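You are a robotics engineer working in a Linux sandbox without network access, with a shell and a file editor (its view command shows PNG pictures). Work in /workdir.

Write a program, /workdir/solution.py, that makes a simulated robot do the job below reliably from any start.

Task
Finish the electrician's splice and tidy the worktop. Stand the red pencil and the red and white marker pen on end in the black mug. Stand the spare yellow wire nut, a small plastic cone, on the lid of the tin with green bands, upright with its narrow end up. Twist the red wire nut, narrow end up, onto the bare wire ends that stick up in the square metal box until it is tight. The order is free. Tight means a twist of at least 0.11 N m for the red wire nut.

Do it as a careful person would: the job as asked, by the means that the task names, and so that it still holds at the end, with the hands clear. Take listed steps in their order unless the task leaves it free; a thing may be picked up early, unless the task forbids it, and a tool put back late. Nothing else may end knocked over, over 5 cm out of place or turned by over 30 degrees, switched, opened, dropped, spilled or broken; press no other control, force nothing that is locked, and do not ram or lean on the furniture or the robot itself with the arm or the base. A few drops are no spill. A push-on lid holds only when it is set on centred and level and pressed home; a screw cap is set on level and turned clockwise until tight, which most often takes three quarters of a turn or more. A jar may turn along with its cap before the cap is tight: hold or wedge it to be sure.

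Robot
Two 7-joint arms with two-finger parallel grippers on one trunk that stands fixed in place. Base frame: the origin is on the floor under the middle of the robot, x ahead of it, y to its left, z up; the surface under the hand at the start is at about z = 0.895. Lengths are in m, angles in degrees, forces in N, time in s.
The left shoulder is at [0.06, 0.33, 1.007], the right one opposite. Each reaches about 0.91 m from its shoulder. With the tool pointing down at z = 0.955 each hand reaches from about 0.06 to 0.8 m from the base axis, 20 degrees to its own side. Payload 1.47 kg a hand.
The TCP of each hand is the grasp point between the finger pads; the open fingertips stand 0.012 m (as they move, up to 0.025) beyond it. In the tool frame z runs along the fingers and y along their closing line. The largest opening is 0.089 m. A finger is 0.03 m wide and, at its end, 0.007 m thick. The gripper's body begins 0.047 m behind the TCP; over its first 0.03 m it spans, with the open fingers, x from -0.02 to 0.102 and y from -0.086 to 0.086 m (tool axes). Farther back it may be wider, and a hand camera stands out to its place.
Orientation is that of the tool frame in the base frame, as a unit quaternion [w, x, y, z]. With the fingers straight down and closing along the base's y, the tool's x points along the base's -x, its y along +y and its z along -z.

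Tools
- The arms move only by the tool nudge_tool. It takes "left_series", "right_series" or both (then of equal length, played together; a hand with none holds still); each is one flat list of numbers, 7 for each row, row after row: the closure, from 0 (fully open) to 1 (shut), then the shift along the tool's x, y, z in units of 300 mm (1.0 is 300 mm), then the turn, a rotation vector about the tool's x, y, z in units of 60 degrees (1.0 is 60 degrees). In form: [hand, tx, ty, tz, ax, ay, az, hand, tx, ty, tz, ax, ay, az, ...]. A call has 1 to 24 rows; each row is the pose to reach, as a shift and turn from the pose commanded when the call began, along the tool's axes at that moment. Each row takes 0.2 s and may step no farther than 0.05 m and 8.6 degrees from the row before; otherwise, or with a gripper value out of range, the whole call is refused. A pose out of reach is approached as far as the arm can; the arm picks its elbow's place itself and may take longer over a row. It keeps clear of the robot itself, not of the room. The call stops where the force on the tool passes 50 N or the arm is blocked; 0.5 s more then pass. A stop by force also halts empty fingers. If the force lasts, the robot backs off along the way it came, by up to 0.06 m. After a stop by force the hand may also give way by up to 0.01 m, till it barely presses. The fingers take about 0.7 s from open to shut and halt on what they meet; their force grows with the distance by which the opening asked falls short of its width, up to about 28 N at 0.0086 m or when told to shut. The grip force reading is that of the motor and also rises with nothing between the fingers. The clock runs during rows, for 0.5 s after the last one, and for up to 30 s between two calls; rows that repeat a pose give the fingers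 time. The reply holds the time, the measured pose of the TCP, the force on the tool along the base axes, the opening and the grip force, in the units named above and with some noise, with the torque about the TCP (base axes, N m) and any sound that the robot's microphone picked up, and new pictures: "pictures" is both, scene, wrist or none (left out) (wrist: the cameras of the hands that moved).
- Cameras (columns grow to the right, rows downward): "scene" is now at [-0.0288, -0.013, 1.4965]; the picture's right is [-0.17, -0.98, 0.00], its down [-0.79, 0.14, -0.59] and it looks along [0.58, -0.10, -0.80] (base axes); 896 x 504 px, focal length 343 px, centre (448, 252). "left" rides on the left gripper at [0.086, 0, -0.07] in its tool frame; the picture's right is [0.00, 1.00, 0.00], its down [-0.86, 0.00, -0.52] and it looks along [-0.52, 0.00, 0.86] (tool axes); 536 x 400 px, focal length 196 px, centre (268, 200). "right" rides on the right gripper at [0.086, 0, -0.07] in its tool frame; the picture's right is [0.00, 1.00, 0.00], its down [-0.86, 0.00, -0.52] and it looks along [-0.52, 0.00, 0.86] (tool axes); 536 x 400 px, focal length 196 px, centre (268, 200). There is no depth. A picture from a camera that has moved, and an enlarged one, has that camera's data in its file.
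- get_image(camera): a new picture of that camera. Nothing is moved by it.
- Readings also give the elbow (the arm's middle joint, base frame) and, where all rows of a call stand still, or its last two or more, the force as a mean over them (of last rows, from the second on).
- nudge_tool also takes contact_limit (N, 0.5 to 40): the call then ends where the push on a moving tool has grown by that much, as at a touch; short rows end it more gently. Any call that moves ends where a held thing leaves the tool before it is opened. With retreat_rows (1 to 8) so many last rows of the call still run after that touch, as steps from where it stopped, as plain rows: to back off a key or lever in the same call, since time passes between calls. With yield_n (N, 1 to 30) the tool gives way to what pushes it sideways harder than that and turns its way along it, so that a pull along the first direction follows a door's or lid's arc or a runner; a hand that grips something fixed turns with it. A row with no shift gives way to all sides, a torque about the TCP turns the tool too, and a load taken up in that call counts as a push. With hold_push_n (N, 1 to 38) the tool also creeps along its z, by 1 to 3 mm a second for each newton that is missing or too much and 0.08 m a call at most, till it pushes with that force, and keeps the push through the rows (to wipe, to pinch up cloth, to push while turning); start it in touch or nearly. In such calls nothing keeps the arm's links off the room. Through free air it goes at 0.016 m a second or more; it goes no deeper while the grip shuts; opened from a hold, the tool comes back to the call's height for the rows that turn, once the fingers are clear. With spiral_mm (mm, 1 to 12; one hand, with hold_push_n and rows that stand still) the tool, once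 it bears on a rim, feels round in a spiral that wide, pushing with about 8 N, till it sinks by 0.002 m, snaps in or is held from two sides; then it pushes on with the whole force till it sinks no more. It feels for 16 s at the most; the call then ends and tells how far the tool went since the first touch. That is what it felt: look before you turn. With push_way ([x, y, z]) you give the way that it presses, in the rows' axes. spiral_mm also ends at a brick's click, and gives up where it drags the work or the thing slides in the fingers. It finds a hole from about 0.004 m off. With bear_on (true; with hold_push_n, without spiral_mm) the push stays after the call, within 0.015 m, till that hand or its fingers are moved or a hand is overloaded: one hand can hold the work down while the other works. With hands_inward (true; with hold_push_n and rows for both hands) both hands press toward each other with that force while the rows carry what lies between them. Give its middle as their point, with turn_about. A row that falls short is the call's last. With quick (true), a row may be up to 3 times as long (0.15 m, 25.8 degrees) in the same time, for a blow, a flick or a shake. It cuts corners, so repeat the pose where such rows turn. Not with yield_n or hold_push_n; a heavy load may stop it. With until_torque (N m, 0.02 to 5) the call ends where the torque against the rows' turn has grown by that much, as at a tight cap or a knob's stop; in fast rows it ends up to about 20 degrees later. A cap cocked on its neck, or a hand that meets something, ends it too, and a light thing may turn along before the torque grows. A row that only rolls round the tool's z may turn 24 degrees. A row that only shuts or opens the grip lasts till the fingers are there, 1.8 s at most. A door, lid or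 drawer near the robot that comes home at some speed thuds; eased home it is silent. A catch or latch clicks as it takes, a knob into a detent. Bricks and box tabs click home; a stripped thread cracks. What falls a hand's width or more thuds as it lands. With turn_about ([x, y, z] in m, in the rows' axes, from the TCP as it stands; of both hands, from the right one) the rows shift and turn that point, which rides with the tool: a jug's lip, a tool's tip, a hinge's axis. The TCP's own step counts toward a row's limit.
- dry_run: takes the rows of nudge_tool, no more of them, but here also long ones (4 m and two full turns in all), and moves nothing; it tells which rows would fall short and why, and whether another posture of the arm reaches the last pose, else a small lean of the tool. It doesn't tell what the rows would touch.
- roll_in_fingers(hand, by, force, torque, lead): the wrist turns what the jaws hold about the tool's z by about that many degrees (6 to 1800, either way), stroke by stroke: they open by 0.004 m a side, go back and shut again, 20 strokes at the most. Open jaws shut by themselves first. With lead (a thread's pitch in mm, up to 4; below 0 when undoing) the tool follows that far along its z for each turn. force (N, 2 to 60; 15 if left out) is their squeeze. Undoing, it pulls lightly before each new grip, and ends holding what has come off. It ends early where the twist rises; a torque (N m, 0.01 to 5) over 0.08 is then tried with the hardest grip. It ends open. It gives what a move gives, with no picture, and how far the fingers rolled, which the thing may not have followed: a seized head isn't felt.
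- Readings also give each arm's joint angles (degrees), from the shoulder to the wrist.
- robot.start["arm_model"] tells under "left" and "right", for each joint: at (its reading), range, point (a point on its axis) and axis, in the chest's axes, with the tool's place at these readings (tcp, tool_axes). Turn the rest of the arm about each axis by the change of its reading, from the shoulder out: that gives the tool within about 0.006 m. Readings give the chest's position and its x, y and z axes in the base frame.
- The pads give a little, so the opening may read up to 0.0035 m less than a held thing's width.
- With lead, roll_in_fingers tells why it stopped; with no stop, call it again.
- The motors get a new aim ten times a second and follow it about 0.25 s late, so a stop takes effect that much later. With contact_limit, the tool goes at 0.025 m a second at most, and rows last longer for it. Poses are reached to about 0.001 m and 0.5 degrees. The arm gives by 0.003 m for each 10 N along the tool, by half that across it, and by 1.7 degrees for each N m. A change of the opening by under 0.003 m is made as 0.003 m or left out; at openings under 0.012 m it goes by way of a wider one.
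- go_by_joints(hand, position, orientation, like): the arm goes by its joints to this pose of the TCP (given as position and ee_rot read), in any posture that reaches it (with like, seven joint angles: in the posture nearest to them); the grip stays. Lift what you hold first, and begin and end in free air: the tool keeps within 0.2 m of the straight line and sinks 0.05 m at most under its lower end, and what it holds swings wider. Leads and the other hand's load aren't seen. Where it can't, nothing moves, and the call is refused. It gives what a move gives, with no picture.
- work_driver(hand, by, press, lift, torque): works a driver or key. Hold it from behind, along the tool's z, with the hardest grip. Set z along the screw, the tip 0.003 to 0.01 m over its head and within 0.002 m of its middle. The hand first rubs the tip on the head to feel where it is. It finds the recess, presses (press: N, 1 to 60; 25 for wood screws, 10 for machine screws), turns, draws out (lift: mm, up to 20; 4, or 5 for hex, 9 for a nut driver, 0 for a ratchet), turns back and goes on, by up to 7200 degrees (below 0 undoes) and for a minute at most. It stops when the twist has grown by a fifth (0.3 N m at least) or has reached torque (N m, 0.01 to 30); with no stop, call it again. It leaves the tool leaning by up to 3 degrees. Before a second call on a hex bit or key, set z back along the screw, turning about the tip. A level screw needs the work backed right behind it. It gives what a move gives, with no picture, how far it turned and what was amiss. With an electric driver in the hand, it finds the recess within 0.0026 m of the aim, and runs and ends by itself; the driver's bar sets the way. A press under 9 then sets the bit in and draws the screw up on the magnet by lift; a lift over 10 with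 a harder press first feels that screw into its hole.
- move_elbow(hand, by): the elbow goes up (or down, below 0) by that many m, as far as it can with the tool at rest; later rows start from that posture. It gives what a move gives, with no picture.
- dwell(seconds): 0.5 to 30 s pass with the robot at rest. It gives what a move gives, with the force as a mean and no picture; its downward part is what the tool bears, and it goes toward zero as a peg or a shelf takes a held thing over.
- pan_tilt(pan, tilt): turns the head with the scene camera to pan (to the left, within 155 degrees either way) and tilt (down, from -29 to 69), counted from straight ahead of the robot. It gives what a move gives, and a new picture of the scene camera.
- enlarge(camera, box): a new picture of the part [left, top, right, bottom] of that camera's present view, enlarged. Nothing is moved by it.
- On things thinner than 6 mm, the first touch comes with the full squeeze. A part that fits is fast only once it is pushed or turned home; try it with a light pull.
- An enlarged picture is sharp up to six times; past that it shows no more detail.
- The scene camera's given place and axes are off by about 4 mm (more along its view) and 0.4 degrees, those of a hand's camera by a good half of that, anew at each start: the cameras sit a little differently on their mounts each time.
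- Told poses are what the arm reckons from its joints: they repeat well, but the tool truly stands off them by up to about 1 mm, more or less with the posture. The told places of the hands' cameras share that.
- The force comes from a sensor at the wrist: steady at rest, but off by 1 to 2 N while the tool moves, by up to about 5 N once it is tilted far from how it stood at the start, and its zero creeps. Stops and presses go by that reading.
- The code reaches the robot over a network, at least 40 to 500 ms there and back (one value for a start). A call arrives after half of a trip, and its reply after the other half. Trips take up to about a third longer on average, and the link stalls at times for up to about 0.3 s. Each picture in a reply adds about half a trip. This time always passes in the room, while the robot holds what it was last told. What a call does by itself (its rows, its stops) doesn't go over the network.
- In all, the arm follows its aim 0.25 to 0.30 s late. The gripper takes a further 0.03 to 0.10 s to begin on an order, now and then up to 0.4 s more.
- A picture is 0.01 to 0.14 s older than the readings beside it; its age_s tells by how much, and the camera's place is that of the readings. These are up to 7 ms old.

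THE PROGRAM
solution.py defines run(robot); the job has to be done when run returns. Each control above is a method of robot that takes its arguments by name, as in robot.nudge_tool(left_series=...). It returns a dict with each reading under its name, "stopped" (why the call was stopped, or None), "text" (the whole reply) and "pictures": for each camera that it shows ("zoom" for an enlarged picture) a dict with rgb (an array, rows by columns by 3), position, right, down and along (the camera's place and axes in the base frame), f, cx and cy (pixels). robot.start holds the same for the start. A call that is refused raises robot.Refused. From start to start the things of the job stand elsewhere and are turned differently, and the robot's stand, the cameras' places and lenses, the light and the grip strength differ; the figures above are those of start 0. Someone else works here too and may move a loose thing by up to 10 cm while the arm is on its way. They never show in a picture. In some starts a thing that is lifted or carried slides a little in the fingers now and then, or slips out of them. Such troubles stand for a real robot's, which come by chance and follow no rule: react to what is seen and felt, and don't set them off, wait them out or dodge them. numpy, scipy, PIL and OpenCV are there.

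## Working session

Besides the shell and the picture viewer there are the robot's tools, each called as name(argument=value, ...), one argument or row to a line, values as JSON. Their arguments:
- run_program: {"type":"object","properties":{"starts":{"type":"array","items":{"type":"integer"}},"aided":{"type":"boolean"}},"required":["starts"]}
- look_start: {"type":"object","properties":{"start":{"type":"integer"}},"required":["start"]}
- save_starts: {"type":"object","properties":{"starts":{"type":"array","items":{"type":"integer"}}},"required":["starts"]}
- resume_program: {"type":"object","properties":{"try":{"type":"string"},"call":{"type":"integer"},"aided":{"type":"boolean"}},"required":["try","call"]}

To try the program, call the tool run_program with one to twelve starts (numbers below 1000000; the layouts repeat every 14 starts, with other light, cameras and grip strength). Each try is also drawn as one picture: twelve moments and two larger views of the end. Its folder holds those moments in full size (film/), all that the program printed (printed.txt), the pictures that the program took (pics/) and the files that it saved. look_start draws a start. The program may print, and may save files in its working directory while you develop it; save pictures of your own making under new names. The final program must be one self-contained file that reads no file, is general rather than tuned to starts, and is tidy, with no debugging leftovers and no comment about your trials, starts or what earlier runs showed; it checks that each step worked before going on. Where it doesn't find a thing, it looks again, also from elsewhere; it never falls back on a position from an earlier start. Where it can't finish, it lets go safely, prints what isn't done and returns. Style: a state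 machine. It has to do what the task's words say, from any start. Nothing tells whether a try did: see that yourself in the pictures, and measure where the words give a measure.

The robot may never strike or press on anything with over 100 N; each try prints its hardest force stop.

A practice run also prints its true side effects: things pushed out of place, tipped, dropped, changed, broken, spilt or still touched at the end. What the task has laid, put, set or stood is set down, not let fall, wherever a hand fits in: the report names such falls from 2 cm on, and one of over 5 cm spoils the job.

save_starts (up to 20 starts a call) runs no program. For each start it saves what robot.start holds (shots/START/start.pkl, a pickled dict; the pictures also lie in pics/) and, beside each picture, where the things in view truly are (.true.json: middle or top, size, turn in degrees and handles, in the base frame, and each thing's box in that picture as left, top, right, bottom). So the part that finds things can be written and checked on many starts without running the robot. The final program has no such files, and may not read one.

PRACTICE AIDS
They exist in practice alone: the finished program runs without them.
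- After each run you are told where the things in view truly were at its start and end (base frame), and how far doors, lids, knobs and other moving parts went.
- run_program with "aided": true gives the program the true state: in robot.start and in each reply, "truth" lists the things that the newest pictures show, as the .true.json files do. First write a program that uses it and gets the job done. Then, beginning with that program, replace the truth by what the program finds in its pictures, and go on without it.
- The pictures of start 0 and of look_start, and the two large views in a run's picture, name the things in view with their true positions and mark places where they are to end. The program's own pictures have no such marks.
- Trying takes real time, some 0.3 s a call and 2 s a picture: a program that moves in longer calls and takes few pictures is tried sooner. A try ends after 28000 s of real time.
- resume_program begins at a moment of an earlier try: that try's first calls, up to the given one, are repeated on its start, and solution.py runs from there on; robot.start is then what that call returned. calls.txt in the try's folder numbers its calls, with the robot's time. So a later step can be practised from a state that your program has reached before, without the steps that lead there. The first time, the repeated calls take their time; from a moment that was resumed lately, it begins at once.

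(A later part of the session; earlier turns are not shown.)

run_program(
  starts=[1,2,3,4,5,6,7,8,9,10,11,12],
  aided=true,
)

```text
start 1: the program ran to its end; ended at 233 s after 148 calls; force stops 0; side effects: none; picture: runs/009_start1/film.png
truly, at the start (base frame, m): pencil middle [0.487, -0.233, 0.899], turned -147.0 degrees; mug2 top [0.605, 0.328, 0.902], turned 8.0 degrees; marker pen middle [0.519, 0.354, 0.904], turned 79.0 degrees; yellow wire nut middle [0.603, -0.109, 0.908], turned -98.0 degrees; enamel tin middle [0.566, -0.014, 0.955], turned 96.0 degrees; junction box middle [0.622, 0.168, 0.925], turned 178.0 degrees; red wire nut middle [0.52, 0.1, 0.908], turned -180.0 degrees; long driver bit middle [0.685, -0.1, 0.898], turned -92.0 degrees; spare mug middle [0.623, 0.331, 0.942], turned 8.0 degrees
truly, at the end (base frame, m): pencil middle [0.487, -0.233, 0.899], turned -147.0 degrees; mug2 top [0.605, 0.328, 0.902], turned 8.0 degrees; yellow wire nut middle [0.566, -0.014, 1.028], turned 66.0 degrees; enamel tin middle [0.566, -0.014, 0.955], turned 96.0 degrees; junction box middle [0.624, 0.168, 0.925], turned 178.0 degrees; brass knob middle [0.7, -0.28, 0.91], turned -180.0 degrees; long driver bit middle [0.685, -0.1, 0.898], turned -92.0 degrees; red wire nut middle [0.624, 0.168, 0.97], turned 40.0 degrees; hinged door blank middle [0.873, -0.145, 0.912], turned -90.0 degrees; impact driver middle [0.87, -0.424, 0.925], turned 0.0 degrees
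truly, parts that move: peninsula end upper drawer slides from 0 (shut) to 434 (open) mm: 0 at the start, 0 to 0 on the way, 0 at the end; flat battery release tab slides from 0 (shut) to 2 (open) mm: -0 at the start, -0 to -0 on the way, -0 at the end; peninsula end second drawer slides from 0 (shut) to 434 (open) mm: 0 at the start, 0 to 0 on the way, 0 at the end
 0.5634, -0.0095,  1.0473]), yaw=120, tilt=-14.999999999999998) 0.029778247047172416
over tin [108] t171.1 q[ 40.  30.  -3.  53. -14.  98. -84.] w0.0161 F[-0.1  0.5 -0.6] off [-0.1002 -0.1402  1.1226] yaw 67.0 tilt 1 age 0
touch True [ 0.566  -0.014   1.0158]
on tin [111] t175.0 q[ 40.  27.  -2.  68. -14.  87. -81.] w0.0161 F[-0.4  0.3  0.1] off [ 0.2434 -0.0093  0.7929] yaw 67.0 tilt 0 age 0
  MOVED yellow done 114 yellow nut [ 0.603 -0.109  0.908] -> [ 0.566 -0.014  1.028] 66.0 0
yellow done [114] t177.8 q[ 40.  29.  -2.  57. -14.  96. -83.] w0.0348 F[-0.2  0.4 -0.7] 
look mug [118] t189.1 q[-32.  -6.  31. 106.   4.  64.  -3.] w0.0264 F[ 0.1 -0.2 -0.1] 
look marker [121] t191.5 q[-35. -24.  26. 122.  13.  66. -10.] w0.0264 F[ 0.2 -0.3 -0.3] 
[(-20, 0.6, 3.7), (20, 0.8, 3.8), (30, 1.1, 4.1), (-10, 2.0, 5.9), (10, 2.2, 5.8), (30, 3.4, 6.4), (-20, 4.9, 8.0), (20, 4.9, 8.0)]
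grasp marker Pose(position=array([0.5287, 0.4039, 0.9227]), yaw=79.0, tilt=-20) 0.5780810476967884
hover [125] t197.8 q[-43.   9.  28. 108.  14.  74.  59.] w0.0396 F[ 0.4 -0.3 -0.2] 
touch True [0.1976 0.3853 0.0894]
shut [129] t202.9 q[-46.  12.  31. 112.  13.  68.  58.] w0.0199 F[-0.3  0.   2.5] off [-0.558   0.3266  1.1053] yaw 79.0 tilt 0 age 0
lifted [131] t204.7 q[-46.   9.  31. 108.  14.  74.  59.] w0.0199 F[ 0.  -0.2 -0.5] off [-0.7113  0.1076  1.3201] yaw 80.0 tilt 0 age 0
into Pose(position=array([0.6082, 0.3096, 1.0203]), yaw=100, tilt=70.0) 3.2862640725722256
over mug [133] t210.2 q[ 13.  42.  27.  55. -78. 129. 113.] w0.0199 F[ 0.1  0.6 -0.5] off [0.1847 0.2066 1.4785] yaw 103.0 tilt 89 age 0
into Pose(position=array([0.6082, 0.3096, 1.0203]), yaw=100, tilt=70.0) 3.2862640725722256
over mug [135] t212.2 q[ 13.  42.  27.  56. -78. 129. 113.] w0.0199 F[-0.1  0.5 -0.7] off [0.0708 0.3312 1.1983] yaw 172.0 tilt 90 age 0
touch True [0.6048 0.3291 0.9028]
in mug [139] t218.2 q[  8.  44.  30.  69. -72. 123. 129.] w0.0199 F[0.4 0.4 0.3] off [0.0756 0.3113 1.0623] yaw 149.0 tilt 90 age 0
  MOVED released 140 marker [0.519 0.354 0.904] -> [0.605 0.331 0.97 ] 78.0 89
released [140] t219.4 q[  8.  44.  30.  69. -72. 123. 129.] w0.04 F[ 0.2  0.4 -0.1] 
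{'name': 'marker pen', 'centre': [0.605, 0.33, 0.97], 'size': [0.135, 0.02, 0.018], 'yaw': 180.0, 'tilt': 90, 'foot_top_z': [0.902, 1.037], 'at': 141}
look mug [143] t227.7 q[-14.  -5.  14. 106.   1.  64.  -1.] w0.04 F[ 0.2 -0.3 -0.1] 
look pencil [146] t232.3 q[ 32.  37.  38.  55. -24.  80.  10.] w0.04 F[ 0.  -0.3 -0.3] 
TROUBLE no grasp

start 2: the program ran to its end; ended at 244 s after 143 calls; force stops 0; side effects: none; picture: runs/009_start2/film.png
truly, at the start (base frame, m): pencil middle [0.594, -0.062, 0.899], turned -138.0 degrees; mug2 top [0.468, 0.412, 0.902], turned 59.0 degrees; marker pen middle [0.601, 0.141, 0.904], turned 101.0 degrees; yellow wire nut middle [0.498, -0.304, 0.908], turned 28.0 degrees; enamel tin middle [0.606, -0.327, 0.955], turned -3.0 degrees; junction box middle [0.622, 0.356, 0.925], turned -88.0 degrees; red wire nut middle [0.52, 0.1, 0.908], turned 180.0 degrees; spare mug middle [0.477, 0.427, 0.942], turned 59.0 degrees; long driver bit middle [0.685, -0.1, 0.898], turned -92.0 degrees; brass knob middle [0.7, -0.28, 0.91], turned 180.0 degrees
truly, at the end (base frame, m): pencil middle [0.636, 0.026, 0.899], turned -138.0 degrees; yellow wire nut middle [0.607, -0.326, 1.028], turned -48.0 degrees; enamel tin middle [0.606, -0.327, 0.955], turned -3.0 degrees; junction box middle [0.624, 0.357, 0.925], turned -88.0 degrees; long driver bit middle [0.685, -0.1, 0.898], turned -92.0 degrees; brass knob middle [0.7, -0.28, 0.91], turned 180.0 degrees; hinged door blank middle [0.872, -0.145, 0.912], turned -90.0 degrees; drawer front middle [0.8, 0.18, 0.904], turned -90.0 degrees; impact driver middle [0.87, -0.424, 0.925], turned 0.0 degrees
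truly, parts that move: peninsula end upper drawer slides from 0 (shut) to 434 (open) mm: 0 at the start, 0 to 0 on the way, 0 at the end; flat battery release tab slides from 0 (shut) to 2 (open) mm: -0 at the start, -0 to -0 on the way, -0 at the end; charged battery release tab slides from 0 (shut) to 2 (open) mm: -0 at the start, -0 to -0 on the way, -0 at the end; driver battery release tab slides from 0 (shut) to 2 (open) mm: -0 at the start, -0 to -0 on the way, -0 at the end; peninsula middle second door turns from 0 (shut) to 100 (open) degrees: 0 at the start, 0 to 0 on the way, 0 at the end
 -0.1] 
look mug [105] t184.0 q[-13. -30.   1. 128.   1.  67.  -0.] w0.0273 F[0.1 0.4 0.5] 
look marker [108] t187.8 q[  2.   1.  18. 100.  -0.  65.   0.] w0.0273 F[0.2 0.6 0.3] 
[(-10, 0.1, 4.0), (10, 0.1, 3.6), (-20, 0.3, 3.6), (10, 0.4, 3.9), (20, 0.4, 3.3), (20, 0.6, 3.5), (-10, 0.7, 4.5), (30, 0.8, 3.8), (30, 1.9, 4.9)]
grasp marker Pose(position=array([0.5913, 0.1909, 0.9227]), yaw=-79.0, tilt=20) 0.3920848685082773
hover [112] t194.5 q[ -5.  11.  14. 107.  20.  57. -81.] w0.04 F[0.4 0.4 0.3] 
touch True [0.6024 0.2853 0.5894]
shut [116] t199.8 q[ -4.  13.  14. 111.  21.  51. -83.] w0.0203 F[0.5 0.2 2.8] off [-0.3172 -0.2274  1.5725] yaw 101.0 tilt 0 age 0
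lifted [118] t201.9 q[ -5.  10.  14. 108.  20.  57. -81.] w0.0203 F[0.4 0.3 0.1] off [-0.5038  0.2956  1.9514] yaw 101.0 tilt 0 age 0
into Pose(position=array([0.4823, 0.4   , 1.0203]), yaw=320, tilt=-70.0) 3.0447460711664047
over mug [120] t208.0 q[ 12.  36.   0.  59. -48. 143. -51.] w0.0203 F[0.7 0.2 0.7] off [-0.184   0.1484  1.9836] yaw 45.0 tilt 90 age 0
into Pose(position=array([0.4823, 0.4   , 1.0203]), yaw=320, tilt=-70.0) 3.0447460711664047
over mug [122] t210.3 q[ 12.  36.   0.  59. -48. 143. -51.] w0.0203 F[0.6 0.1 0.4] off [ 0.5268 -0.1486  0.9348] yaw -63.0 tilt 90 age 0
touch True [0.4674 0.4116 0.9029]
in mug [126] t216.5 q[ 10.  36.   1.  74. -38. 130. -37.] w0.0203 F[0.8 0.3 1.1] off [-0.1473  0.6238  1.57  ] yaw 10.0 tilt 90 age 0
  MOVED released 127 marker [0.601 0.141 0.904] -> [0.466 0.412 0.97 ] 60.0 90
released [127] t217.8 q[ 10.  36.   1.  74. -38. 130. -37.] w0.04 F[0.7 0.4 0.3] 
{'name': 'marker pen', 'centre': [0.466, 0.412, 0.97], 'size': [0.135, 0.02, 0.018], 'yaw': 137.0, 'tilt': 90, 'foot_top_z': [0.902, 1.037], 'at': 128}
look mug [129] t224.6 q[ -8. -30.  -2. 128.  -2.  66.   2.] w0.04 F[0.4 0.  0.5] 
look pencil [132] t229.5 q[18. 21. 24. 75. -9. 71.  5.] w0.04 F[0.6 0.  0.4] 
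[(10, 0.1, 6.2), (-10, 0.1, 6.8), (-20, 0.4, 3.0), (20, 0.4, 3.0), (30, 0.8, 3.1)]
grasp pencil Pose(position=array([ 0.5532, -0.0988,  0.9237]), yaw=42.000000000000014, tilt=20) 0.3793561230576763
hover [136] t236.2 q[ 43.  38.   8.  66. -26.  78.  97.] w0.0299 F[0.4 0.3 0.3] 
touch True [ 0.5319 -0.7348  0.1846]
shut [140] t241.5 q[ 41.  39.  10.  71. -28.  72. 100.] w0.0 F[0.2 0.  1. ] off [ 84.5926 -38.2071  31.2968] yaw -138.0 tilt 0 age 0
lifted [142] t243.5 q[ 42.  38.  10.  65. -26.  79.  97.] w0.0 F[0.4 0.1 0.7] off [ 68.9756 -37.5214  73.0475] yaw -138.0 tilt 0 age 0
TROUBLE lost

start 3: the program ran to its end; ended at 261 s after 162 calls; force stops 0; side effects: none; picture: runs/009_start3/film.png
truly, at the start (base frame, m): pencil middle [0.58, 0.026, 0.899], turned -33.0 degrees; mug2 top [0.589, 0.312, 0.902], turned -89.0 degrees; marker pen middle [0.553, 0.413, 0.904], turned 153.0 degrees; yellow wire nut middle [0.504, -0.108, 0.908], turned 58.0 degrees; enamel tin middle [0.566, -0.298, 0.955], turned 99.0 degrees; junction box middle [0.65, 0.14, 0.925], turned 180.0 degrees; red wire nut middle [0.52, 0.1, 0.908], turned 180.0 degrees; spare mug middle [0.589, 0.294, 0.942], turned -89.0 degrees
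truly, at the end (base frame, m): pencil middle [0.588, 0.292, 0.973], turned 107.0 degrees; mug2 top [0.589, 0.312, 0.902], turned -89.0 degrees; marker pen middle [0.602, 0.323, 0.968], turned 56.0 degrees; yellow wire nut middle [0.565, -0.298, 1.028], turned -2.0 degrees; enamel tin middle [0.566, -0.298, 0.955], turned 99.0 degrees; junction box middle [0.651, 0.14, 0.925], turned 178.0 degrees
truly, parts that move: peninsula end upper drawer slides from 0 (shut) to 434 (open) mm: 0 at the start, 0 to 0 on the way, 0 at the end; flat battery release tab slides from 0 (shut) to 2 (open) mm: -0 at the start, -0 to -0 on the way, -0 at the end; driver battery release tab slides from 0 (shut) to 2 (open) mm: -0 at the start, -0 to -0 on the way, -0 at the end; peninsula middle first door turns from 0 (shut) to 100 (open) degrees: 0 at the start, 0 to 0 on the way, 0 at the end; peninsula end second drawer slides from 0 (shut) to 434 (open) mm: 0 at the start, 0 to 0 on the way, 0 at the end
r [0.589 0.298 0.97 ] -> [0.589 0.303 0.97 ] 30.0 90
[(-10, 0.1, 1.8), (20, 0.6, 1.6), (10, 0.9, 2.5), (10, 2.2, 3.8), (30, 2.4, 2.6)]
grasp pencil Pose(position=array([0.4839, 0.0619, 0.9237]), yaw=-33.0, tilt=20) 0.6161665281183237
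  MOVED hover 136 marker [0.589 0.298 0.97 ] -> [0.589 0.302 0.97 ] -103.0 89
hover [136] t220.0 q[ 39.  -6.  -6. 131.  -1.  36.  -0.] w0.03 F[-0.6  0.1  0. ] 
  MOVED hover 137 marker [0.589 0.298 0.97 ] -> [0.589 0.302 0.97 ] -103.0 89
touch True [0.2805 0.3749 0.0846]
  MOVED shut 140 marker [0.589 0.298 0.97 ] -> [0.589 0.302 0.97 ] -103.0 89
shut [140] t225.3 q[ 38.  -2.  -6. 135.   0.  28.  -1.] w0.0076 F[0.3 0.3 0.5] off [-0.639  -0.4014  0.0116] yaw -33.0 tilt 1 age 0
  MOVED lifted 142 marker [0.589 0.298 0.97 ] -> [0.589 0.302 0.97 ] -103.0 89
lifted [142] t227.2 q[ 38.  -6.  -6. 131.  -0.  36.  -1.] w0.0076 F[ 0.   0.4 -0.7] off [0.1311 0.5782 0.6501] yaw -33.0 tilt 1 age 0
into Pose(position=array([0.569 , 0.3233, 1.045 ]), yaw=100, tilt=-62.0) 2.7894192135751203
  MOVED over mug 145 marker [0.589 0.298 0.97 ] -> [0.589 0.302 0.97 ] -103.0 89
over mug [145] t236.1 q[ -6.   7. -18.  89.  62.  99.  78.] w0.0071 F[ 0.5  0.3 -0.8] off [0.7264 0.9968 0.187 ] yaw 95.0 tilt 82 age 0
  MOVED mug 146 marker [0.589 0.298 0.97 ] -> [0.589 0.302 0.97 ] -103.0 89
into Pose(position=array([0.569 , 0.3233, 1.045 ]), yaw=100, tilt=-62.0) 2.7894192135751203
  MOVED over mug 147 marker [0.589 0.298 0.97 ] -> [0.589 0.302 0.97 ] -103.0 89
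over mug [147] t238.5 q[ -7.   7. -18.  89.  62.  99.  78.] w0.0069 F[ 0.   0.2 -0.6] off [0.6123 0.7239 0.5479] yaw 94.0 tilt 82 age 0
  MOVED mug 148 marker [0.589 0.298 0.97 ] -> [0.589 0.302 0.97 ] -103.0 89
touch True [0.5698 0.3177 0.9027]
in mug [151] t245.0 q[ -8.  12. -18. 106.  62.  91.  58.] w0.0069 F[0.1 0.1 0.2] off [ 1.0821  1.2742 -0.1276] yaw 92.0 tilt 82 age 0
  MOVED released 152 pencil [0.53  0.032 0.899] -> [0.588 0.292 0.973] 107.0 70
  MOVED released 152 marker [0.589 0.298 0.97 ] -> [0.605 0.319 0.968] 46.0 106
released [152] t246.2 q[ -8.  12. -18. 106.  62.  91.  58.] w0.03 F[ 0.   0.4 -0.4] 
{'name': 'pencil', 'centre': [0.588, 0.292, 0.973], 'size': [0.172, 0.008, 0.008], 'yaw': 107.0, 'tilt': 70, 'foot_top_z': [0.9, 1.046], 'at': 153}
  MOVED look mug 155 marker [0.589 0.298 0.97 ] -> [0.602 0.323 0.968] 56.0 109
look mug [155] t254.3 q[ 11.  -8.  -8. 109.  -1.  64.   1.] w0.03 F[ 0.2  0.7 -0.3] 
  MOVED look 156 marker [0.589 0.298 0.97 ] -> [0.602 0.323 0.968] 56.0 109

start 4: the simulator could not run this start; take another

start 5: the program did not end by itself; ended at 17365 s after 14803 calls; force stops 0; side effects: marker is still touched; picture: runs/009_start5/film.png
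truly, at the start (base frame, m): pencil middle [0.459, 0.044, 0.899], turned -93.0 degrees; mug2 top [0.713, 0.334, 0.902], turned -149.0 degrees; marker pen middle [0.61, 0.477, 0.904], turned 41.0 degrees; yellow wire nut middle [0.594, -0.07, 0.908], turned -179.0 degrees; enamel tin middle [0.619, -0.34, 0.955], turned 60.0 degrees; junction box middle [0.516, 0.253, 0.925], turned 177.0 degrees; red wire nut middle [0.57, 0.15, 0.908], turned 180.0 degrees
truly, at the end (base frame, m): pencil middle [0.459, 0.044, 0.899], turned -93.0 degrees; mug2 top [0.713, 0.334, 0.902], turned -149.0 degrees; marker pen middle [0.627, 0.384, 1.082], turned -12.0 degrees; yellow wire nut middle [0.619, -0.339, 1.028], turned 166.0 degrees; enamel tin middle [0.619, -0.34, 0.955], turned 60.0 degrees; junction box middle [0.519, 0.253, 0.925], turned 174.0 degrees; red wire nut middle [0.519, 0.253, 0.97], turned -171.0 degrees; spare mug middle [0.698, 0.324, 0.942], turned -149.0 degrees; flat battery release tab middle [0.797, 0.496, 0.918], slid to -0.0 (shut 0.0, open 0.002); flat battery middle [0.81, 0.47, 0.918], turned -160.0 degrees; drawer front middle [0.85, 0.23, 0.904], turned -90.0 degrees; bit block middle [0.809, 0.62, 0.913], turned 180.0 degrees; peninsula end upper drawer middle [0.676, 0.5, 0.764], slid to 0.0 (shut 0.0, open 0.434); outlet tester middle [0.97, 0.45, 0.92], turned -170.0 degrees
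truly, parts that move: peninsula end upper drawer slides from 0 (shut) to 434 (open) mm: 0 at the start, 0 to 0 on the way, 0 at the end; drill battery release tab slides from 0 (shut) to 2 (open) mm: -0 at the start, -0 to -0 on the way, -0 at the end; flat battery release tab slides from 0 (shut) to 2 (open) mm: -0 at the start, -0 to -0 on the way, -0 at the end; peninsula end second drawer slides from 0 (shut) to 434 (open) mm: 0 at the start, 0 to 0 on the way, 0 at the end
895] -> [0.519 0.253 0.895] 174.0 0
  MOVED red done 73 red nut [0.57  0.15  0.908] -> [0.519 0.253 0.97 ] -171.0 0
red done [73] t148.4 q[  2.  -3.   7. 109.   0.  74.  82.] w0.0264 F[ 0.5 -0.3 -0.2] 
look tin [76] t159.6 q[  1.  -2.  -2. 103.   0.  64.   0.] w0.0888 F[ 0.1 -0.3 -0.2] 
look yellow nut [79] t164.1 q[15.  4. 12. 96. -1. 65.  1.] w0.0888 F[ 0.2 -0.3 -0.4] 
grasp yellow nut Pose(position=array([ 0.594 , -0.07  ,  0.9243]), yaw=30, tilt=0) 0.0073139250425013885
hover [83] t170.4 q[17. 25. 12. 84. -5. 71. -1.] w0.0367 F[-0.1 -0.3 -0.4] 
shut [89] t179.3 q[17. 27. 12. 89. -5. 65. -1.] w0.0156 F[ 0.  -0.4 -0.1] off [ 0.1138 -0.4464 -0.0933] yaw -179.0 tilt 0 age 0
lifted [91] t181.9 q[17. 25. 12. 84. -5. 72. -1.] w0.0156 F[ 0.  -0.2 -0.4] off [-0.0665 -0.5465 -0.2924] yaw -179.0 tilt 0 age 0
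stand Pose(position=array([ 0.619 , -0.34  ,  1.0443]), yaw=15, tilt=0.0) 0.01497889166700317
over tin [93] t186.3 q[ -2.  18.   2.  71.  -0.  90. -16.] w0.0156 F[ 0.3 -0.3 -0.3] off [-0.0563 -0.3157 -0.693 ] yaw 166.0 tilt 1 age 0
stand Pose(position=array([ 0.619 , -0.34  ,  1.0443]), yaw=15, tilt=0.0) 0.01497889166700317
over tin [95] t189.0 q[ -2.  18.   2.  71.  -1.  91. -16.] w0.0156 F[-0.1  0.2 -0.3] off [-0.0721 -0.8505 -0.3929] yaw 166.0 tilt 0 age 0
touch True [ 0.6192 -0.3397  1.0147]
on tin [98] t194.3 q[ -2.  16.   2.  84.  -0.  80. -16.] w0.0156 F[-0.4  0.   0.7] off [ 0.0466 -0.7019 -0.2928] yaw 166.0 tilt 0 age 0
  MOVED yellow done 101 yellow nut [ 0.594 -0.07   0.908] -> [ 0.619 -0.339  1.028] 166.0 0
yellow done [101] t197.8 q[ -2.  18.   2.  74.  -0.  89. -16.] w0.0353 F[-0.1  0.  -0.3] 
look mug [103] t206.7 q[-21.  18.  26.  79.  -9.  69.   5.] w0.0264 F[ 0.3 -0.2 -0.3] 
look marker [106] t210.9 q[-32.  -0.  18. 101.   0.  65.   0.] w0.0264 F[ 0.7 -0.1 -0.3] 
[(-10, 0.1, 4.2), (10, 0.1, 4.1), (20, 0.4, 3.5), (-10, 0.7, 4.8), (-20, 0.8, 4.0), (10, 1.0, 4.9), (30, 1.8, 4.9)]
grasp marker Pose(position=array([0.5716, 0.4436, 0.9227]), yaw=41.0, tilt=20) 0.3569846555310829
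hover [110] t217.2 q[-30.  -1.  21. 123. -16.  41.  42.] w0.0391 F[ 0.5 -0.1 -0.1] 
touch True [0.2762 0.4599 0.3894]
shut [114] t223.5 q[-30.   3.  20. 127. -20.  34.  46.] w0.0168 F[0.9 0.4 2.2] off [-1.1285  1.4601  0.8925] yaw 41.0 tilt 0 age 0
lifted [116] t226.1 q[-29.  -1.  20. 124. -16.  41.  42.] w0.0168 F[ 0.3 -0.1 -0.6] off [-0.7498  1.1462  1.4288] yaw 41.0 tilt 1 age 0
into Pose(position=array([0.7098, 0.3156, 1.0203]), yaw=260, tilt=-70.0) 3.2429038265202452

start 6: the program ran to its end; ended at 196 s after 121 calls; force stops 0; side effects: marker is still touched; picture: runs/009_start6/film.png
truly, at the start (base frame, m): pencil middle [0.603, -0.181, 0.899], turned -1.0 degrees; mug2 top [0.459, 0.295, 0.902], turned -16.0 degrees; marker pen middle [0.643, 0.073, 0.904], turned -151.0 degrees; yellow wire nut middle [0.658, -0.287, 0.908], turned 122.0 degrees; enamel tin middle [0.525, -0.305, 0.955], turned 105.0 degrees; junction box middle [0.65, 0.19, 0.925], turned 180.0 degrees; spare mug middle [0.476, 0.29, 0.942], turned -16.0 degrees; red wire nut middle [0.52, 0.15, 0.908], turned 180.0 degrees; long driver bit middle [0.685, -0.05, 0.898], turned -92.0 degrees; brass knob middle [0.7, -0.23, 0.91], turned 180.0 degrees
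truly, at the end (base frame, m): pencil middle [0.603, -0.181, 0.899], turned -1.0 degrees; marker pen middle [0.569, 0.138, 1.099], turned 169.0 degrees; yellow wire nut middle [0.526, -0.305, 1.028], turned 106.0 degrees; enamel tin middle [0.525, -0.305, 0.955], turned 105.0 degrees; junction box middle [0.65, 0.19, 0.925], turned -178.0 degrees; red wire nut middle [0.65, 0.19, 0.97], turned 125.0 degrees; spare mug middle [0.476, 0.29, 0.942], turned -16.0 degrees; long driver bit middle [0.685, -0.05, 0.898], turned -92.0 degrees; drawer front middle [0.8, 0.23, 0.904], turned -90.0 degrees; flat battery release tab middle [0.767, 0.441, 0.918], slid to -0.0 (shut 0.0, open 0.002)
truly, parts that move: peninsula end upper drawer slides from 0 (shut) to 434 (open) mm: 0 at the start, 0 to 0 on the way, 0 at the end; flat battery release tab slides from 0 (shut) to 2 (open) mm: -0 at the start, -0 to -0 on the way, -0 at the end; driver battery release tab slides from 0 (shut) to 2 (open) mm: -0 at the start, -0 to -0 on the way, -0 at the end; drill battery release tab slides from 0 (shut) to 2 (open) mm: -0 at the start, -0 to -0 on the way, -0 at the end
4.0 -178.0
  MOVED red done 70 red nut [0.52  0.15  0.908] -> [0.65 0.19 0.97] 125.0 0
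red done [70] t122.9 q[19. 28. -8. 69.  4. 84. 86.] w0.0264 F[-0.1  0.1 -0.4] 
look tin [74] t134.1 q[-37. -25.  32. 121.  17.  66. -14.] w0.0888 F[0.  0.2 0.2] 
look yellow nut [77] t136.9 q[-36.   8.  43.  94.  -6.  66.   4.] w0.0888 F[-0.2  0.1  0.5] 
grasp yellow nut Pose(position=array([ 0.658 , -0.287 ,  0.9243]), yaw=0, tilt=0) 0.008329048441130155
hover [81] t141.5 q[-26.  31.  41.  82. -21.  74.  16.] w0.0369 F[-0.5  0.   0.4] 
shut [87] t148.5 q[-27.  33.  41.  88. -23.  68.  18.] w0.0159 F[0.2 0.4 0.3] off [0.4001 0.002  0.6098] yaw 122.0 tilt 0 age 0
lifted [89] t150.4 q[-26.  32.  42.  82. -21.  75.  17.] w0.0159 F[ 0.2  0.1 -0.1] off [ 0.8667 -0.2032  0.2037] yaw 121.0 tilt 1 age 0
stand Pose(position=array([ 0.525 , -0.305 ,  1.0443]), yaw=345, tilt=0.0) 0.003206023100720299
over tin [91] t153.5 q[-37.  -3.  39.  97.   2.  85.  17.] w0.0159 F[0.2 0.4 0.1] off [0.4019 0.0892 0.508 ] yaw 106.0 tilt 0 age 0
stand Pose(position=array([ 0.525 , -0.305 ,  1.0443]), yaw=345, tilt=0.0) 0.003206023100720299
over tin [93] t155.6 q[-37.  -3.  39.  97.   2.  85.  17.] w0.0159 F[0.3 0.1 0. ] off [0.2796 0.0186 0.4077] yaw 106.0 tilt 0 age 0
touch True [ 0.5254 -0.305   1.0154]
on tin [96] t159.7 q[-37.  -3.  39. 107.   2.  76.  16.] w0.0159 F[-0.3  0.   0.7] off [ 0.5764 -0.1559  0.4072] yaw 106.0 tilt 0 age 0
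  MOVED yellow done 99 yellow nut [ 0.658 -0.287  0.908] -> [ 0.526 -0.305  1.028] 106.0 0
yellow done [99] t162.8 q[-36.  -3.  38.  98.   2.  84.  17.] w0.0344 F[0.  0.4 0. ] 
look mug [101] t169.5 q[-38. -40.  30. 129.  24.  73. -21.] w0.0264 F[-0.1  0.3 -0.5] 
look marker [105] t175.6 q[26. 14. -3. 83.  1. 68. -0.] w0.0264 F[ 0.2  0.3 -0.5] 
[(10, 0.1, 3.6), (-10, 0.2, 4.1), (20, 0.3, 3.2), (-20, 0.4, 3.7), (30, 0.8, 3.7)]
grasp marker Pose(position=array([0.5985, 0.0483, 0.9227]), yaw=29.00000000000001, tilt=20) 0.3397806610994731
hover [109] t181.2 q[ 39.  20.  -7.  95. -18.  56.  71.] w0.0396 F[ 0.2  0.1 -0.7] 
touch True [ 0.7735 -0.7479  0.8894]
shut [113] t186.3 q[ 39.  22.  -7.  99. -20.  51.  73.] w0.0204 F[0.  0.3 1.9] off [-1.0384 -0.8058  1.7117] yaw -151.0 tilt 0 age 0
lifted [115] t188.2 q[ 39.  20.  -7.  96. -18.  57.  71.] w0.0204 F[ 0.   0.5 -0.9] off [-0.6562 -0.4532  1.8815] yaw -151.0 tilt 0 age 0
into Pose(position=array([0.4654, 0.2774, 1.0203]), yaw=290, tilt=-70.0) 3.038558094858041
TROUBLE the left hand fell 154 mm and 78 degrees short

start 7: the program ran to its end; ended at 210 s after 118 calls; force stops 0; side effects: marker is still touched; picture: runs/009_start7/film.png
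truly, at the start (base frame, m): pencil middle [0.516, -0.097, 0.899], turned -28.0 degrees; mug2 top [0.658, 0.488, 0.902], turned -100.0 degrees; marker pen middle [0.545, 0.335, 0.904], turned -2.0 degrees; yellow wire nut middle [0.466, -0.386, 0.908], turned -100.0 degrees; enamel tin middle [0.624, -0.236, 0.955], turned 59.0 degrees; junction box middle [0.509, 0.195, 0.925], turned -87.0 degrees; red wire nut middle [0.57, 0.05, 0.908], turned 180.0 degrees
truly, at the end (base frame, m): pencil middle [0.516, -0.097, 0.899], turned -28.0 degrees; mug2 top [0.658, 0.488, 0.902], turned -100.0 degrees; marker pen middle [0.591, 0.388, 1.098], turned -41.0 degrees; yellow wire nut middle [0.624, -0.237, 1.028], turned -84.0 degrees; enamel tin middle [0.624, -0.236, 0.955], turned 59.0 degrees; junction box middle [0.51, 0.195, 0.925], turned -84.0 degrees; spare mug middle [0.655, 0.47, 0.942], turned -100.0 degrees; red wire nut middle [0.51, 0.195, 0.97], turned 146.0 degrees; flat battery middle [0.81, 0.37, 0.918], turned -160.0 degrees; bit block middle [0.809, 0.52, 0.913], turned 180.0 degrees; peninsula end upper drawer middle [0.676, 0.4, 0.764], slid to 0.0 (shut 0.0, open 0.434)
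truly, parts that move: peninsula end upper drawer slides from 0 (shut) to 434 (open) mm: 0 at the start, 0 to 0 on the way, 0 at the end; peninsula middle second door turns from 0 (shut) to 100 (open) degrees: 0 at the start, 0 to 0 on the way, 0 at the end; driver battery release tab slides from 0 (shut) to 2 (open) mm: -0 at the start, -0 to -0 on the way, -0 at the end; flat battery release tab slides from 0 (shut) to 2 (open) mm: -0 at the start, -0 to -0 on the way, -0 at the end
.195 0.97 ] 146.0 0
red done [69] t131.6 q[  7.  -2.   9. 108.   1.  74.  86.] w0.0274 F[ 0.3  0.4 -0.2] 
look tin [72] t142.4 q[  9.   0.   0. 100.  -0.  65.   0.] w0.0889 F[-0.3  0.1 -0.2] 
look yellow nut [75] t146.2 q[  0. -32.  -6. 130.  -4.  67.   3.] w0.0889 F[-0.3  0.2 -0.1] 
grasp yellow nut Pose(position=array([ 0.466 , -0.386 ,  0.9243]), yaw=345, tilt=0) 0.031428359703525297
hover [79] t151.6 q[ -1. -12.  -7. 129.  -2.  62.   8.] w0.0364 F[ 0.  -0.2 -0.2] 
shut [85] t159.8 q[ -1.  -8.  -7. 134.  -1.  55.   8.] w0.0158 F[-0.2 -0.2  0.1] off [ 0.0218  0.1933 -0.7929] yaw -99.0 tilt 0 age 0
lifted [87] t162.1 q[ -1. -12.  -7. 129.  -2.  63.   8.] w0.0158 F[-0.3 -0.1  0.1] off [-0.4418  0.0056 -0.6938] yaw -99.0 tilt 0 age 0
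stand Pose(position=array([ 0.624 , -0.236 ,  1.0443]), yaw=0, tilt=0.0) 0.002510826822663168
over tin [89] t166.0 q[ 8. 22.  2. 66. -0. 92. 10.] w0.0158 F[-0.2 -0.3 -0.1] off [-0.3638  0.8016 -0.5922] yaw -85.0 tilt 0 age 0
stand Pose(position=array([ 0.624 , -0.236 ,  1.0443]), yaw=0, tilt=0.0) 0.002510826822663168
over tin [91] t168.3 q[ 8. 22.  2. 66. -1. 93. 10.] w0.0158 F[ 0.1 -0.4 -0.2] off [-0.1635  0.8008 -0.2926] yaw -85.0 tilt 0 age 0
touch True [ 0.6241 -0.2361  1.0143]
on tin [94] t173.0 q[ 8. 19.  2. 80. -1. 81. 10.] w0.0158 F[-0.2 -0.1  0.3] off [-0.1041  0.8994 -0.6929] yaw -84.0 tilt 0 age 0
  MOVED yellow done 97 yellow nut [ 0.466 -0.386  0.908] -> [ 0.624 -0.237  1.028] -84.0 0
yellow done [97] t176.3 q[ 8. 21.  2. 69. -1. 90. 10.] w0.0346 F[-0.4 -0.4  0. ] 
look mug [99] t184.2 q[-31.  10.  18.  89.  -4.  67.   2.] w0.0274 F[ 0.7  0.8 -0.3] 
look marker [102] t187.7 q[-28. -18.  24. 117.   9.  65.  -7.] w0.0274 F[ 0.8  0.6 -0.3] 
[(10, 0.1, 3.8), (20, 0.5, 3.5), (-20, 1.9, 5.1), (-10, 1.9, 5.8), (-10, 2.1, 6.0), (-20, 2.7, 5.8), (10, 4.0, 7.8), (20, 4.6, 7.6), (30, 5.8, 8.8)]
grasp marker Pose(position=array([0.4942, 0.3368, 0.9227]), yaw=-2.0, tilt=20) 0.4716280442870596
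hover [106] t192.8 q[-24. -21.  23. 143.  15.  38. -14.] w0.0403 F[0.7 0.9 0. ] 
touch True [ 0.618  -0.0746  0.1894]
shut [110] t198.7 q[-24. -16.  23. 147.  15.  29. -15.] w0.0169 F[0.7 0.8 2.5] off [-1.3027  0.9763  0.9495] yaw -2.0 tilt 0 age 0
lifted [112] t201.0 q[-24. -21.  22. 143.  15.  37. -15.] w0.0169 F[ 0.5  1.1 -0.5] off [-0.9366  1.0671  0.8516] yaw -2.0 tilt 0 age 0
into Pose(position=array([0.6612, 0.4696, 1.0203]), yaw=280, tilt=-70.00000000000001) 3.2181139231114213
TROUBLE the left hand fell 110 mm and 58 degrees short

start 8: the program ran to its end; ended at 276 s after 196 calls; force stops 0; side effects: marker is still touched; picture: runs/009_start8/film.png
truly, at the start (base frame, m): pencil middle [0.622, -0.062, 0.899], turned 95.0 degrees; mug2 top [0.541, 0.333, 0.902], turned 83.0 degrees; marker pen middle [0.681, 0.431, 0.904], turned 76.0 degrees; yellow wire nut middle [0.578, -0.089, 0.908], turned -166.0 degrees; enamel tin middle [0.511, -0.265, 0.955], turned 107.0 degrees; junction box middle [0.672, 0.135, 0.925], turned 91.0 degrees; red wire nut middle [0.57, 0.1, 0.908], turned 180.0 degrees; spare mug middle [0.543, 0.351, 0.942], turned 83.0 degrees
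truly, at the end (base frame, m): pencil middle [0.622, -0.062, 0.899], turned 95.0 degrees; mug2 top [0.541, 0.333, 0.902], turned 83.0 degrees; marker pen middle [0.588, 0.352, 1.07], turned 16.0 degrees; yellow wire nut middle [0.512, -0.264, 1.028], turned -154.0 degrees; enamel tin middle [0.511, -0.265, 0.955], turned 107.0 degrees; junction box middle [0.673, 0.135, 0.925], turned 91.0 degrees; spare mug middle [0.543, 0.351, 0.942], turned 83.0 degrees; red wire nut middle [0.673, 0.135, 0.97], turned 112.0 degrees; flat battery release tab middle [0.797, 0.446, 0.918], slid to -0.0 (shut 0.0, open 0.002); flat battery middle [0.81, 0.42, 0.918], turned -160.0 degrees; peninsula end upper drawer middle [0.676, 0.45, 0.764], slid to 0.0 (shut 0.0, open 0.434); bit block middle [0.809, 0.57, 0.913], turned 180.0 degrees; drawer front middle [0.85, 0.18, 0.904], turned -90.0 degrees
truly, parts that move: flat battery release tab slides from 0 (shut) to 2 (open) mm: -0 at the start, -0 to -0 on the way, -0 at the end; peninsula end upper drawer slides from 0 (shut) to 434 (open) mm: 0 at the start, 0 to 0 on the way, 0 at the end; peninsula middle first door turns from 0 (shut) to 100 (open) degrees: 0 at the start, 0 to 0 on the way, 0 at the end; peninsula end second drawer slides from 0 (shut) to 434 (open) mm: 0 at the start, 0 to 0 on the way, 0 at the end
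red nut [0.57  0.1   0.908] -> [0.673 0.135 0.97 ] 112.0 0
red done [75] t133.3 q[22. 40. -9. 49.  6. 92. 84.] w0.0273 F[0. 0. 0.] 
look tin [79] t145.4 q[  8. -22.   0. 123.   0.  65.   0.] w0.0888 F[-0.4 -0.7 -0.5] 
look yellow nut [82] t148.6 q[ 16.   0.   9. 100.   0.  65.  -0.] w0.0888 F[-0.4  0.1  0.3] 
grasp yellow nut Pose(position=array([ 0.578 , -0.089 ,  0.9243]), yaw=0, tilt=0) 0.008260877022813673
hover [86] t153.9 q[18. 20.  8. 91. -3. 69. 27.] w0.0372 F[-0.3  0.2 -0.1] 
shut [92] t161.4 q[18. 22.  8. 96. -3. 63. 27.] w0.016 F[-0.3  0.  -0.4] off [ 1.3316 -0.4    -1.1956] yaw -166.0 tilt 0 age 0
lifted [94] t163.4 q[18. 20.  8. 91. -3. 69. 27.] w0.016 F[-0.2  0.2  0.1] off [ 0.7318  0.6    -1.0944] yaw -166.0 tilt 0 age 0
stand Pose(position=array([ 0.511 , -0.265 ,  1.0443]), yaw=30, tilt=0.0) 0.0722417608311534
over tin [96] t166.7 q[  6.  -4.   3.  99.   0.  85. -22.] w0.0155 F[-0.2  0.   0. ] off [ 0.9501  0.4681 -0.7897] yaw -155.0 tilt 0 age 0
stand Pose(position=array([ 0.511 , -0.265 ,  1.0443]), yaw=30, tilt=0.0) 0.0722417608311534
over tin [98] t168.9 q[  6.  -4.   3.  99.   0.  86. -22.] w0.0155 F[-0.2  0.2 -0.1] off [ 0.8555  0.2205 -0.8961] yaw -155.0 tilt 0 age 0
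touch True [ 0.5117 -0.2649  1.0137]
on tin [101] t173.3 q[  5.  -5.   2. 110.   1.  75. -22.] w0.0155 F[-0.5  0.1  0.4] off [ 0.768  -0.6641 -1.2886] yaw -155.0 tilt 1 age 0
  MOVED yellow done 104 yellow nut [ 0.578 -0.089  0.908] -> [ 0.512 -0.264  1.028] -154.0 0
yellow done [104] t176.4 q[  6.  -4.   3. 101.   0.  83. -22.] w0.0353 F[-0.2 -0.2  0. ] 
look mug [106] t183.6 q[-38. -21.  32. 118.  14.  65. -11.] w0.0273 F[ 0.4 -0.3  0. ] 
look marker [109] t186.7 q[-38.  14.  34.  85. -10.  68.   6.] w0.0273 F[ 0.6 -0.5  0. ] 
[(10, 0.1, 3.7), (-10, 0.2, 4.0), (-10, 0.4, 4.2), (10, 0.5, 4.1), (20, 1.6, 4.5), (-20, 1.6, 4.8), (30, 3.5, 6.5)]
grasp marker Pose(position=array([0.6691, 0.3834, 0.9213]), yaw=76.0, tilt=10) 0.11746610967013241
hover [113] t193.1 q[-20.  28.  24.  84. -22.  70.  85.] w0.0403 F[ 0.3 -0.6 -0.1] 
touch True [ 0.0651 -1.0118  0.0309]
shut [117] t198.4 q[-21.  30.  25.  88. -25.  65.  87.] w0.0168 F[1.1 0.  2.4] off [0.7492 0.4704 1.4714] yaw 76.0 tilt 0 age 0
lifted [119] t200.4 q[-21.  28.  25.  83. -22.  70.  85.] w0.0168 F[ 0.5 -0.5 -0.4] off [0.55   1.2838 1.2537] yaw 76.0 tilt 0 age 0
into Pose(position=array([0.5469, 0.3168, 1.0185]), yaw=290, tilt=-80.00000000000001) 3.555111254949851
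TROUBLE the left hand fell 36 mm and 99 degrees short

start 9: the program ran to its end; ended at 222 s after 135 calls; force stops 0; side effects: none; picture: runs/009_start9/film.png
truly, at the start (base frame, m): pencil middle [0.618, -0.221, 0.899], turned 71.0 degrees; mug2 top [0.504, 0.34, 0.902], turned -14.0 degrees; marker pen middle [0.458, 0.177, 0.904], turned -5.0 degrees; yellow wire nut middle [0.555, -0.361, 0.908], turned 101.0 degrees; enamel tin middle [0.457, -0.365, 0.955], turned -136.0 degrees; junction box middle [0.627, 0.093, 0.925], turned -115.0 degrees; red wire nut middle [0.52, 0.1, 0.908], turned 180.0 degrees; spare mug middle [0.522, 0.335, 0.942], turned -14.0 degrees
truly, at the end (base frame, m): pencil middle [0.618, -0.221, 0.899], turned 71.0 degrees; yellow wire nut middle [0.457, -0.365, 1.028], turned 176.0 degrees; enamel tin middle [0.457, -0.365, 0.955], turned -136.0 degrees; junction box middle [0.629, 0.092, 0.925], turned -114.0 degrees; long driver bit middle [0.685, -0.1, 0.898], turned -92.0 degrees; brass knob middle [0.7, -0.28, 0.91], turned 180.0 degrees; red wire nut middle [0.629, 0.092, 0.97], turned 147.0 degrees; hinged door blank middle [0.872, -0.145, 0.912], turned -90.0 degrees; impact driver middle [0.87, -0.424, 0.925], turned 0.0 degrees
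truly, parts that move: flat battery release tab slides from 0 (shut) to 2 (open) mm: -0 at the start, -0 to -0 on the way, -0 at the end; peninsula end upper drawer slides from 0 (shut) to 434 (open) mm: 0 at the start, 0 to 0 on the way, 0 at the end; driver battery release tab slides from 0 (shut) to 2 (open) mm: -0 at the start, -0 to -0 on the way, -0 at the end
.2  0.7] off [ 0.23   -0.4441 -0.39  ] yaw 176.0 tilt 0 age 0
touch True [ 0.4576 -0.3647  1.0149]
on tin [98] t165.4 q[  8. -12.  -4. 116. -15.  81. -67.] w0.0156 F[-0.7  0.1  1.2] off [-0.4042 -0.4621  0.039 ] yaw 176.0 tilt 0 age 0
  MOVED yellow done 101 yellow nut [ 0.555 -0.361  0.908] -> [ 0.457 -0.365  1.028] 176.0 0
yellow done [101] t168.4 q[  8. -12.  -3. 108. -15.  89. -69.] w0.0351 F[-0.9 -0.1  0.7] 
look mug [103] t175.1 q[-39. -29.  29. 124.  18.  68. -15.] w0.0265 F[0.1 0.2 0.1] 
look marker [107] t179.6 q[ 21. -28.  -0. 127.   0.  66.  -0.] w0.0265 F[ 0.2  0.3 -0.1] 
[(10, 0.1, 3.6), (-10, 0.6, 4.5), (-10, 0.9, 4.8), (10, 1.4, 4.9), (20, 1.7, 4.6), (30, 2.1, 5.0), (-20, 5.1, 8.3)]
grasp marker Pose(position=array([0.4091, 0.1813, 0.9213]), yaw=-5.0, tilt=10) 0.08610566104380295
hover [111] t184.4 q[ 18. -24.   7. 143.  -1.  52.  19.] w0.0395 F[ 0.4  0.1 -0.1] 
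touch True [ 0.1584  0.0254 -0.7691]
shut [115] t189.7 q[ 17. -21.   7. 148.  -1.  43.  20.] w0.0169 F[1.3 0.  2.3] off [-0.4977  1.2893  0.6419] yaw -4.0 tilt 1 age 0
lifted [117] t191.6 q[ 17. -24.   7. 143.  -1.  52.  19.] w0.0169 F[-0.1  0.  -0.4] off [-0.1615  1.8318 -0.2132] yaw -5.0 tilt 3 age 0
into Pose(position=array([0.5126, 0.355 , 1.0185]), yaw=60, tilt=-80.0) 3.5184145181424675
over mug [120] t198.4 q[-22.  40.  -9.  61.  63. 144.  57.] w0.0169 F[-0.4  0.8 -1. ] off [-1.9198  2.3805  0.8572] yaw -119.0 tilt 93 age 0
into Pose(position=array([0.5126, 0.355 , 1.0185]), yaw=60, tilt=-80.0) 3.5184145181424675
over mug [122] t200.5 q[-22.  40.  -9.  61.  63. 144.  57.] w0.0169 F[-0.5  0.7 -1. ] off [-1.7939  1.4629  1.2955] yaw -119.0 tilt 93 age 0
touch True [0.5048 0.3397 0.9008]
in mug [126] t206.7 q[-20.  44. -10.  70.  52. 135.  41.] w0.0169 F[-0.2  0.7 -0.1] off [-1.9385  2.4151  1.3396] yaw -117.0 tilt 93 age 0
  MOVED released 127 marker [0.458 0.177 0.904] -> [0.506 0.338 0.97 ] -115.0 94
released [127] t208.2 q[-20.  44. -10.  70.  52. 135.  41.] w0.0395 F[-0.3  0.6 -0.8] 
{'name': 'marker pen', 'centre': [0.506, 0.337, 0.97], 'size': [0.135, 0.02, 0.018], 'yaw': -124.0, 'tilt': 93, 'foot_top_z': [0.902, 1.038], 'at': 128}
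look mug [130] t215.9 q[ 16. -25. -14. 124.  -7.  66.   6.] w0.0395 F[ 0.3 -0.3 -0.3] 
  MOVED look pencil 133 marker [0.506 0.337 0.97 ] -> [0.504 0.334 0.97 ] -148.0 90
look pencil [133] t221.0 q[40. 39. 10. 45. -7. 81.  2.] w0.0395 F[ 0.4 -0.1 -0.4] 
  MOVED look 134 marker [0.506 0.337 0.97 ] -> [0.504 0.334 0.97 ] -148.0 90
TROUBLE no grasp

start 10: the program ran to its end; ended at 189 s after 113 calls; force stops 0; side effects: none; picture: runs/009_start10/film.png
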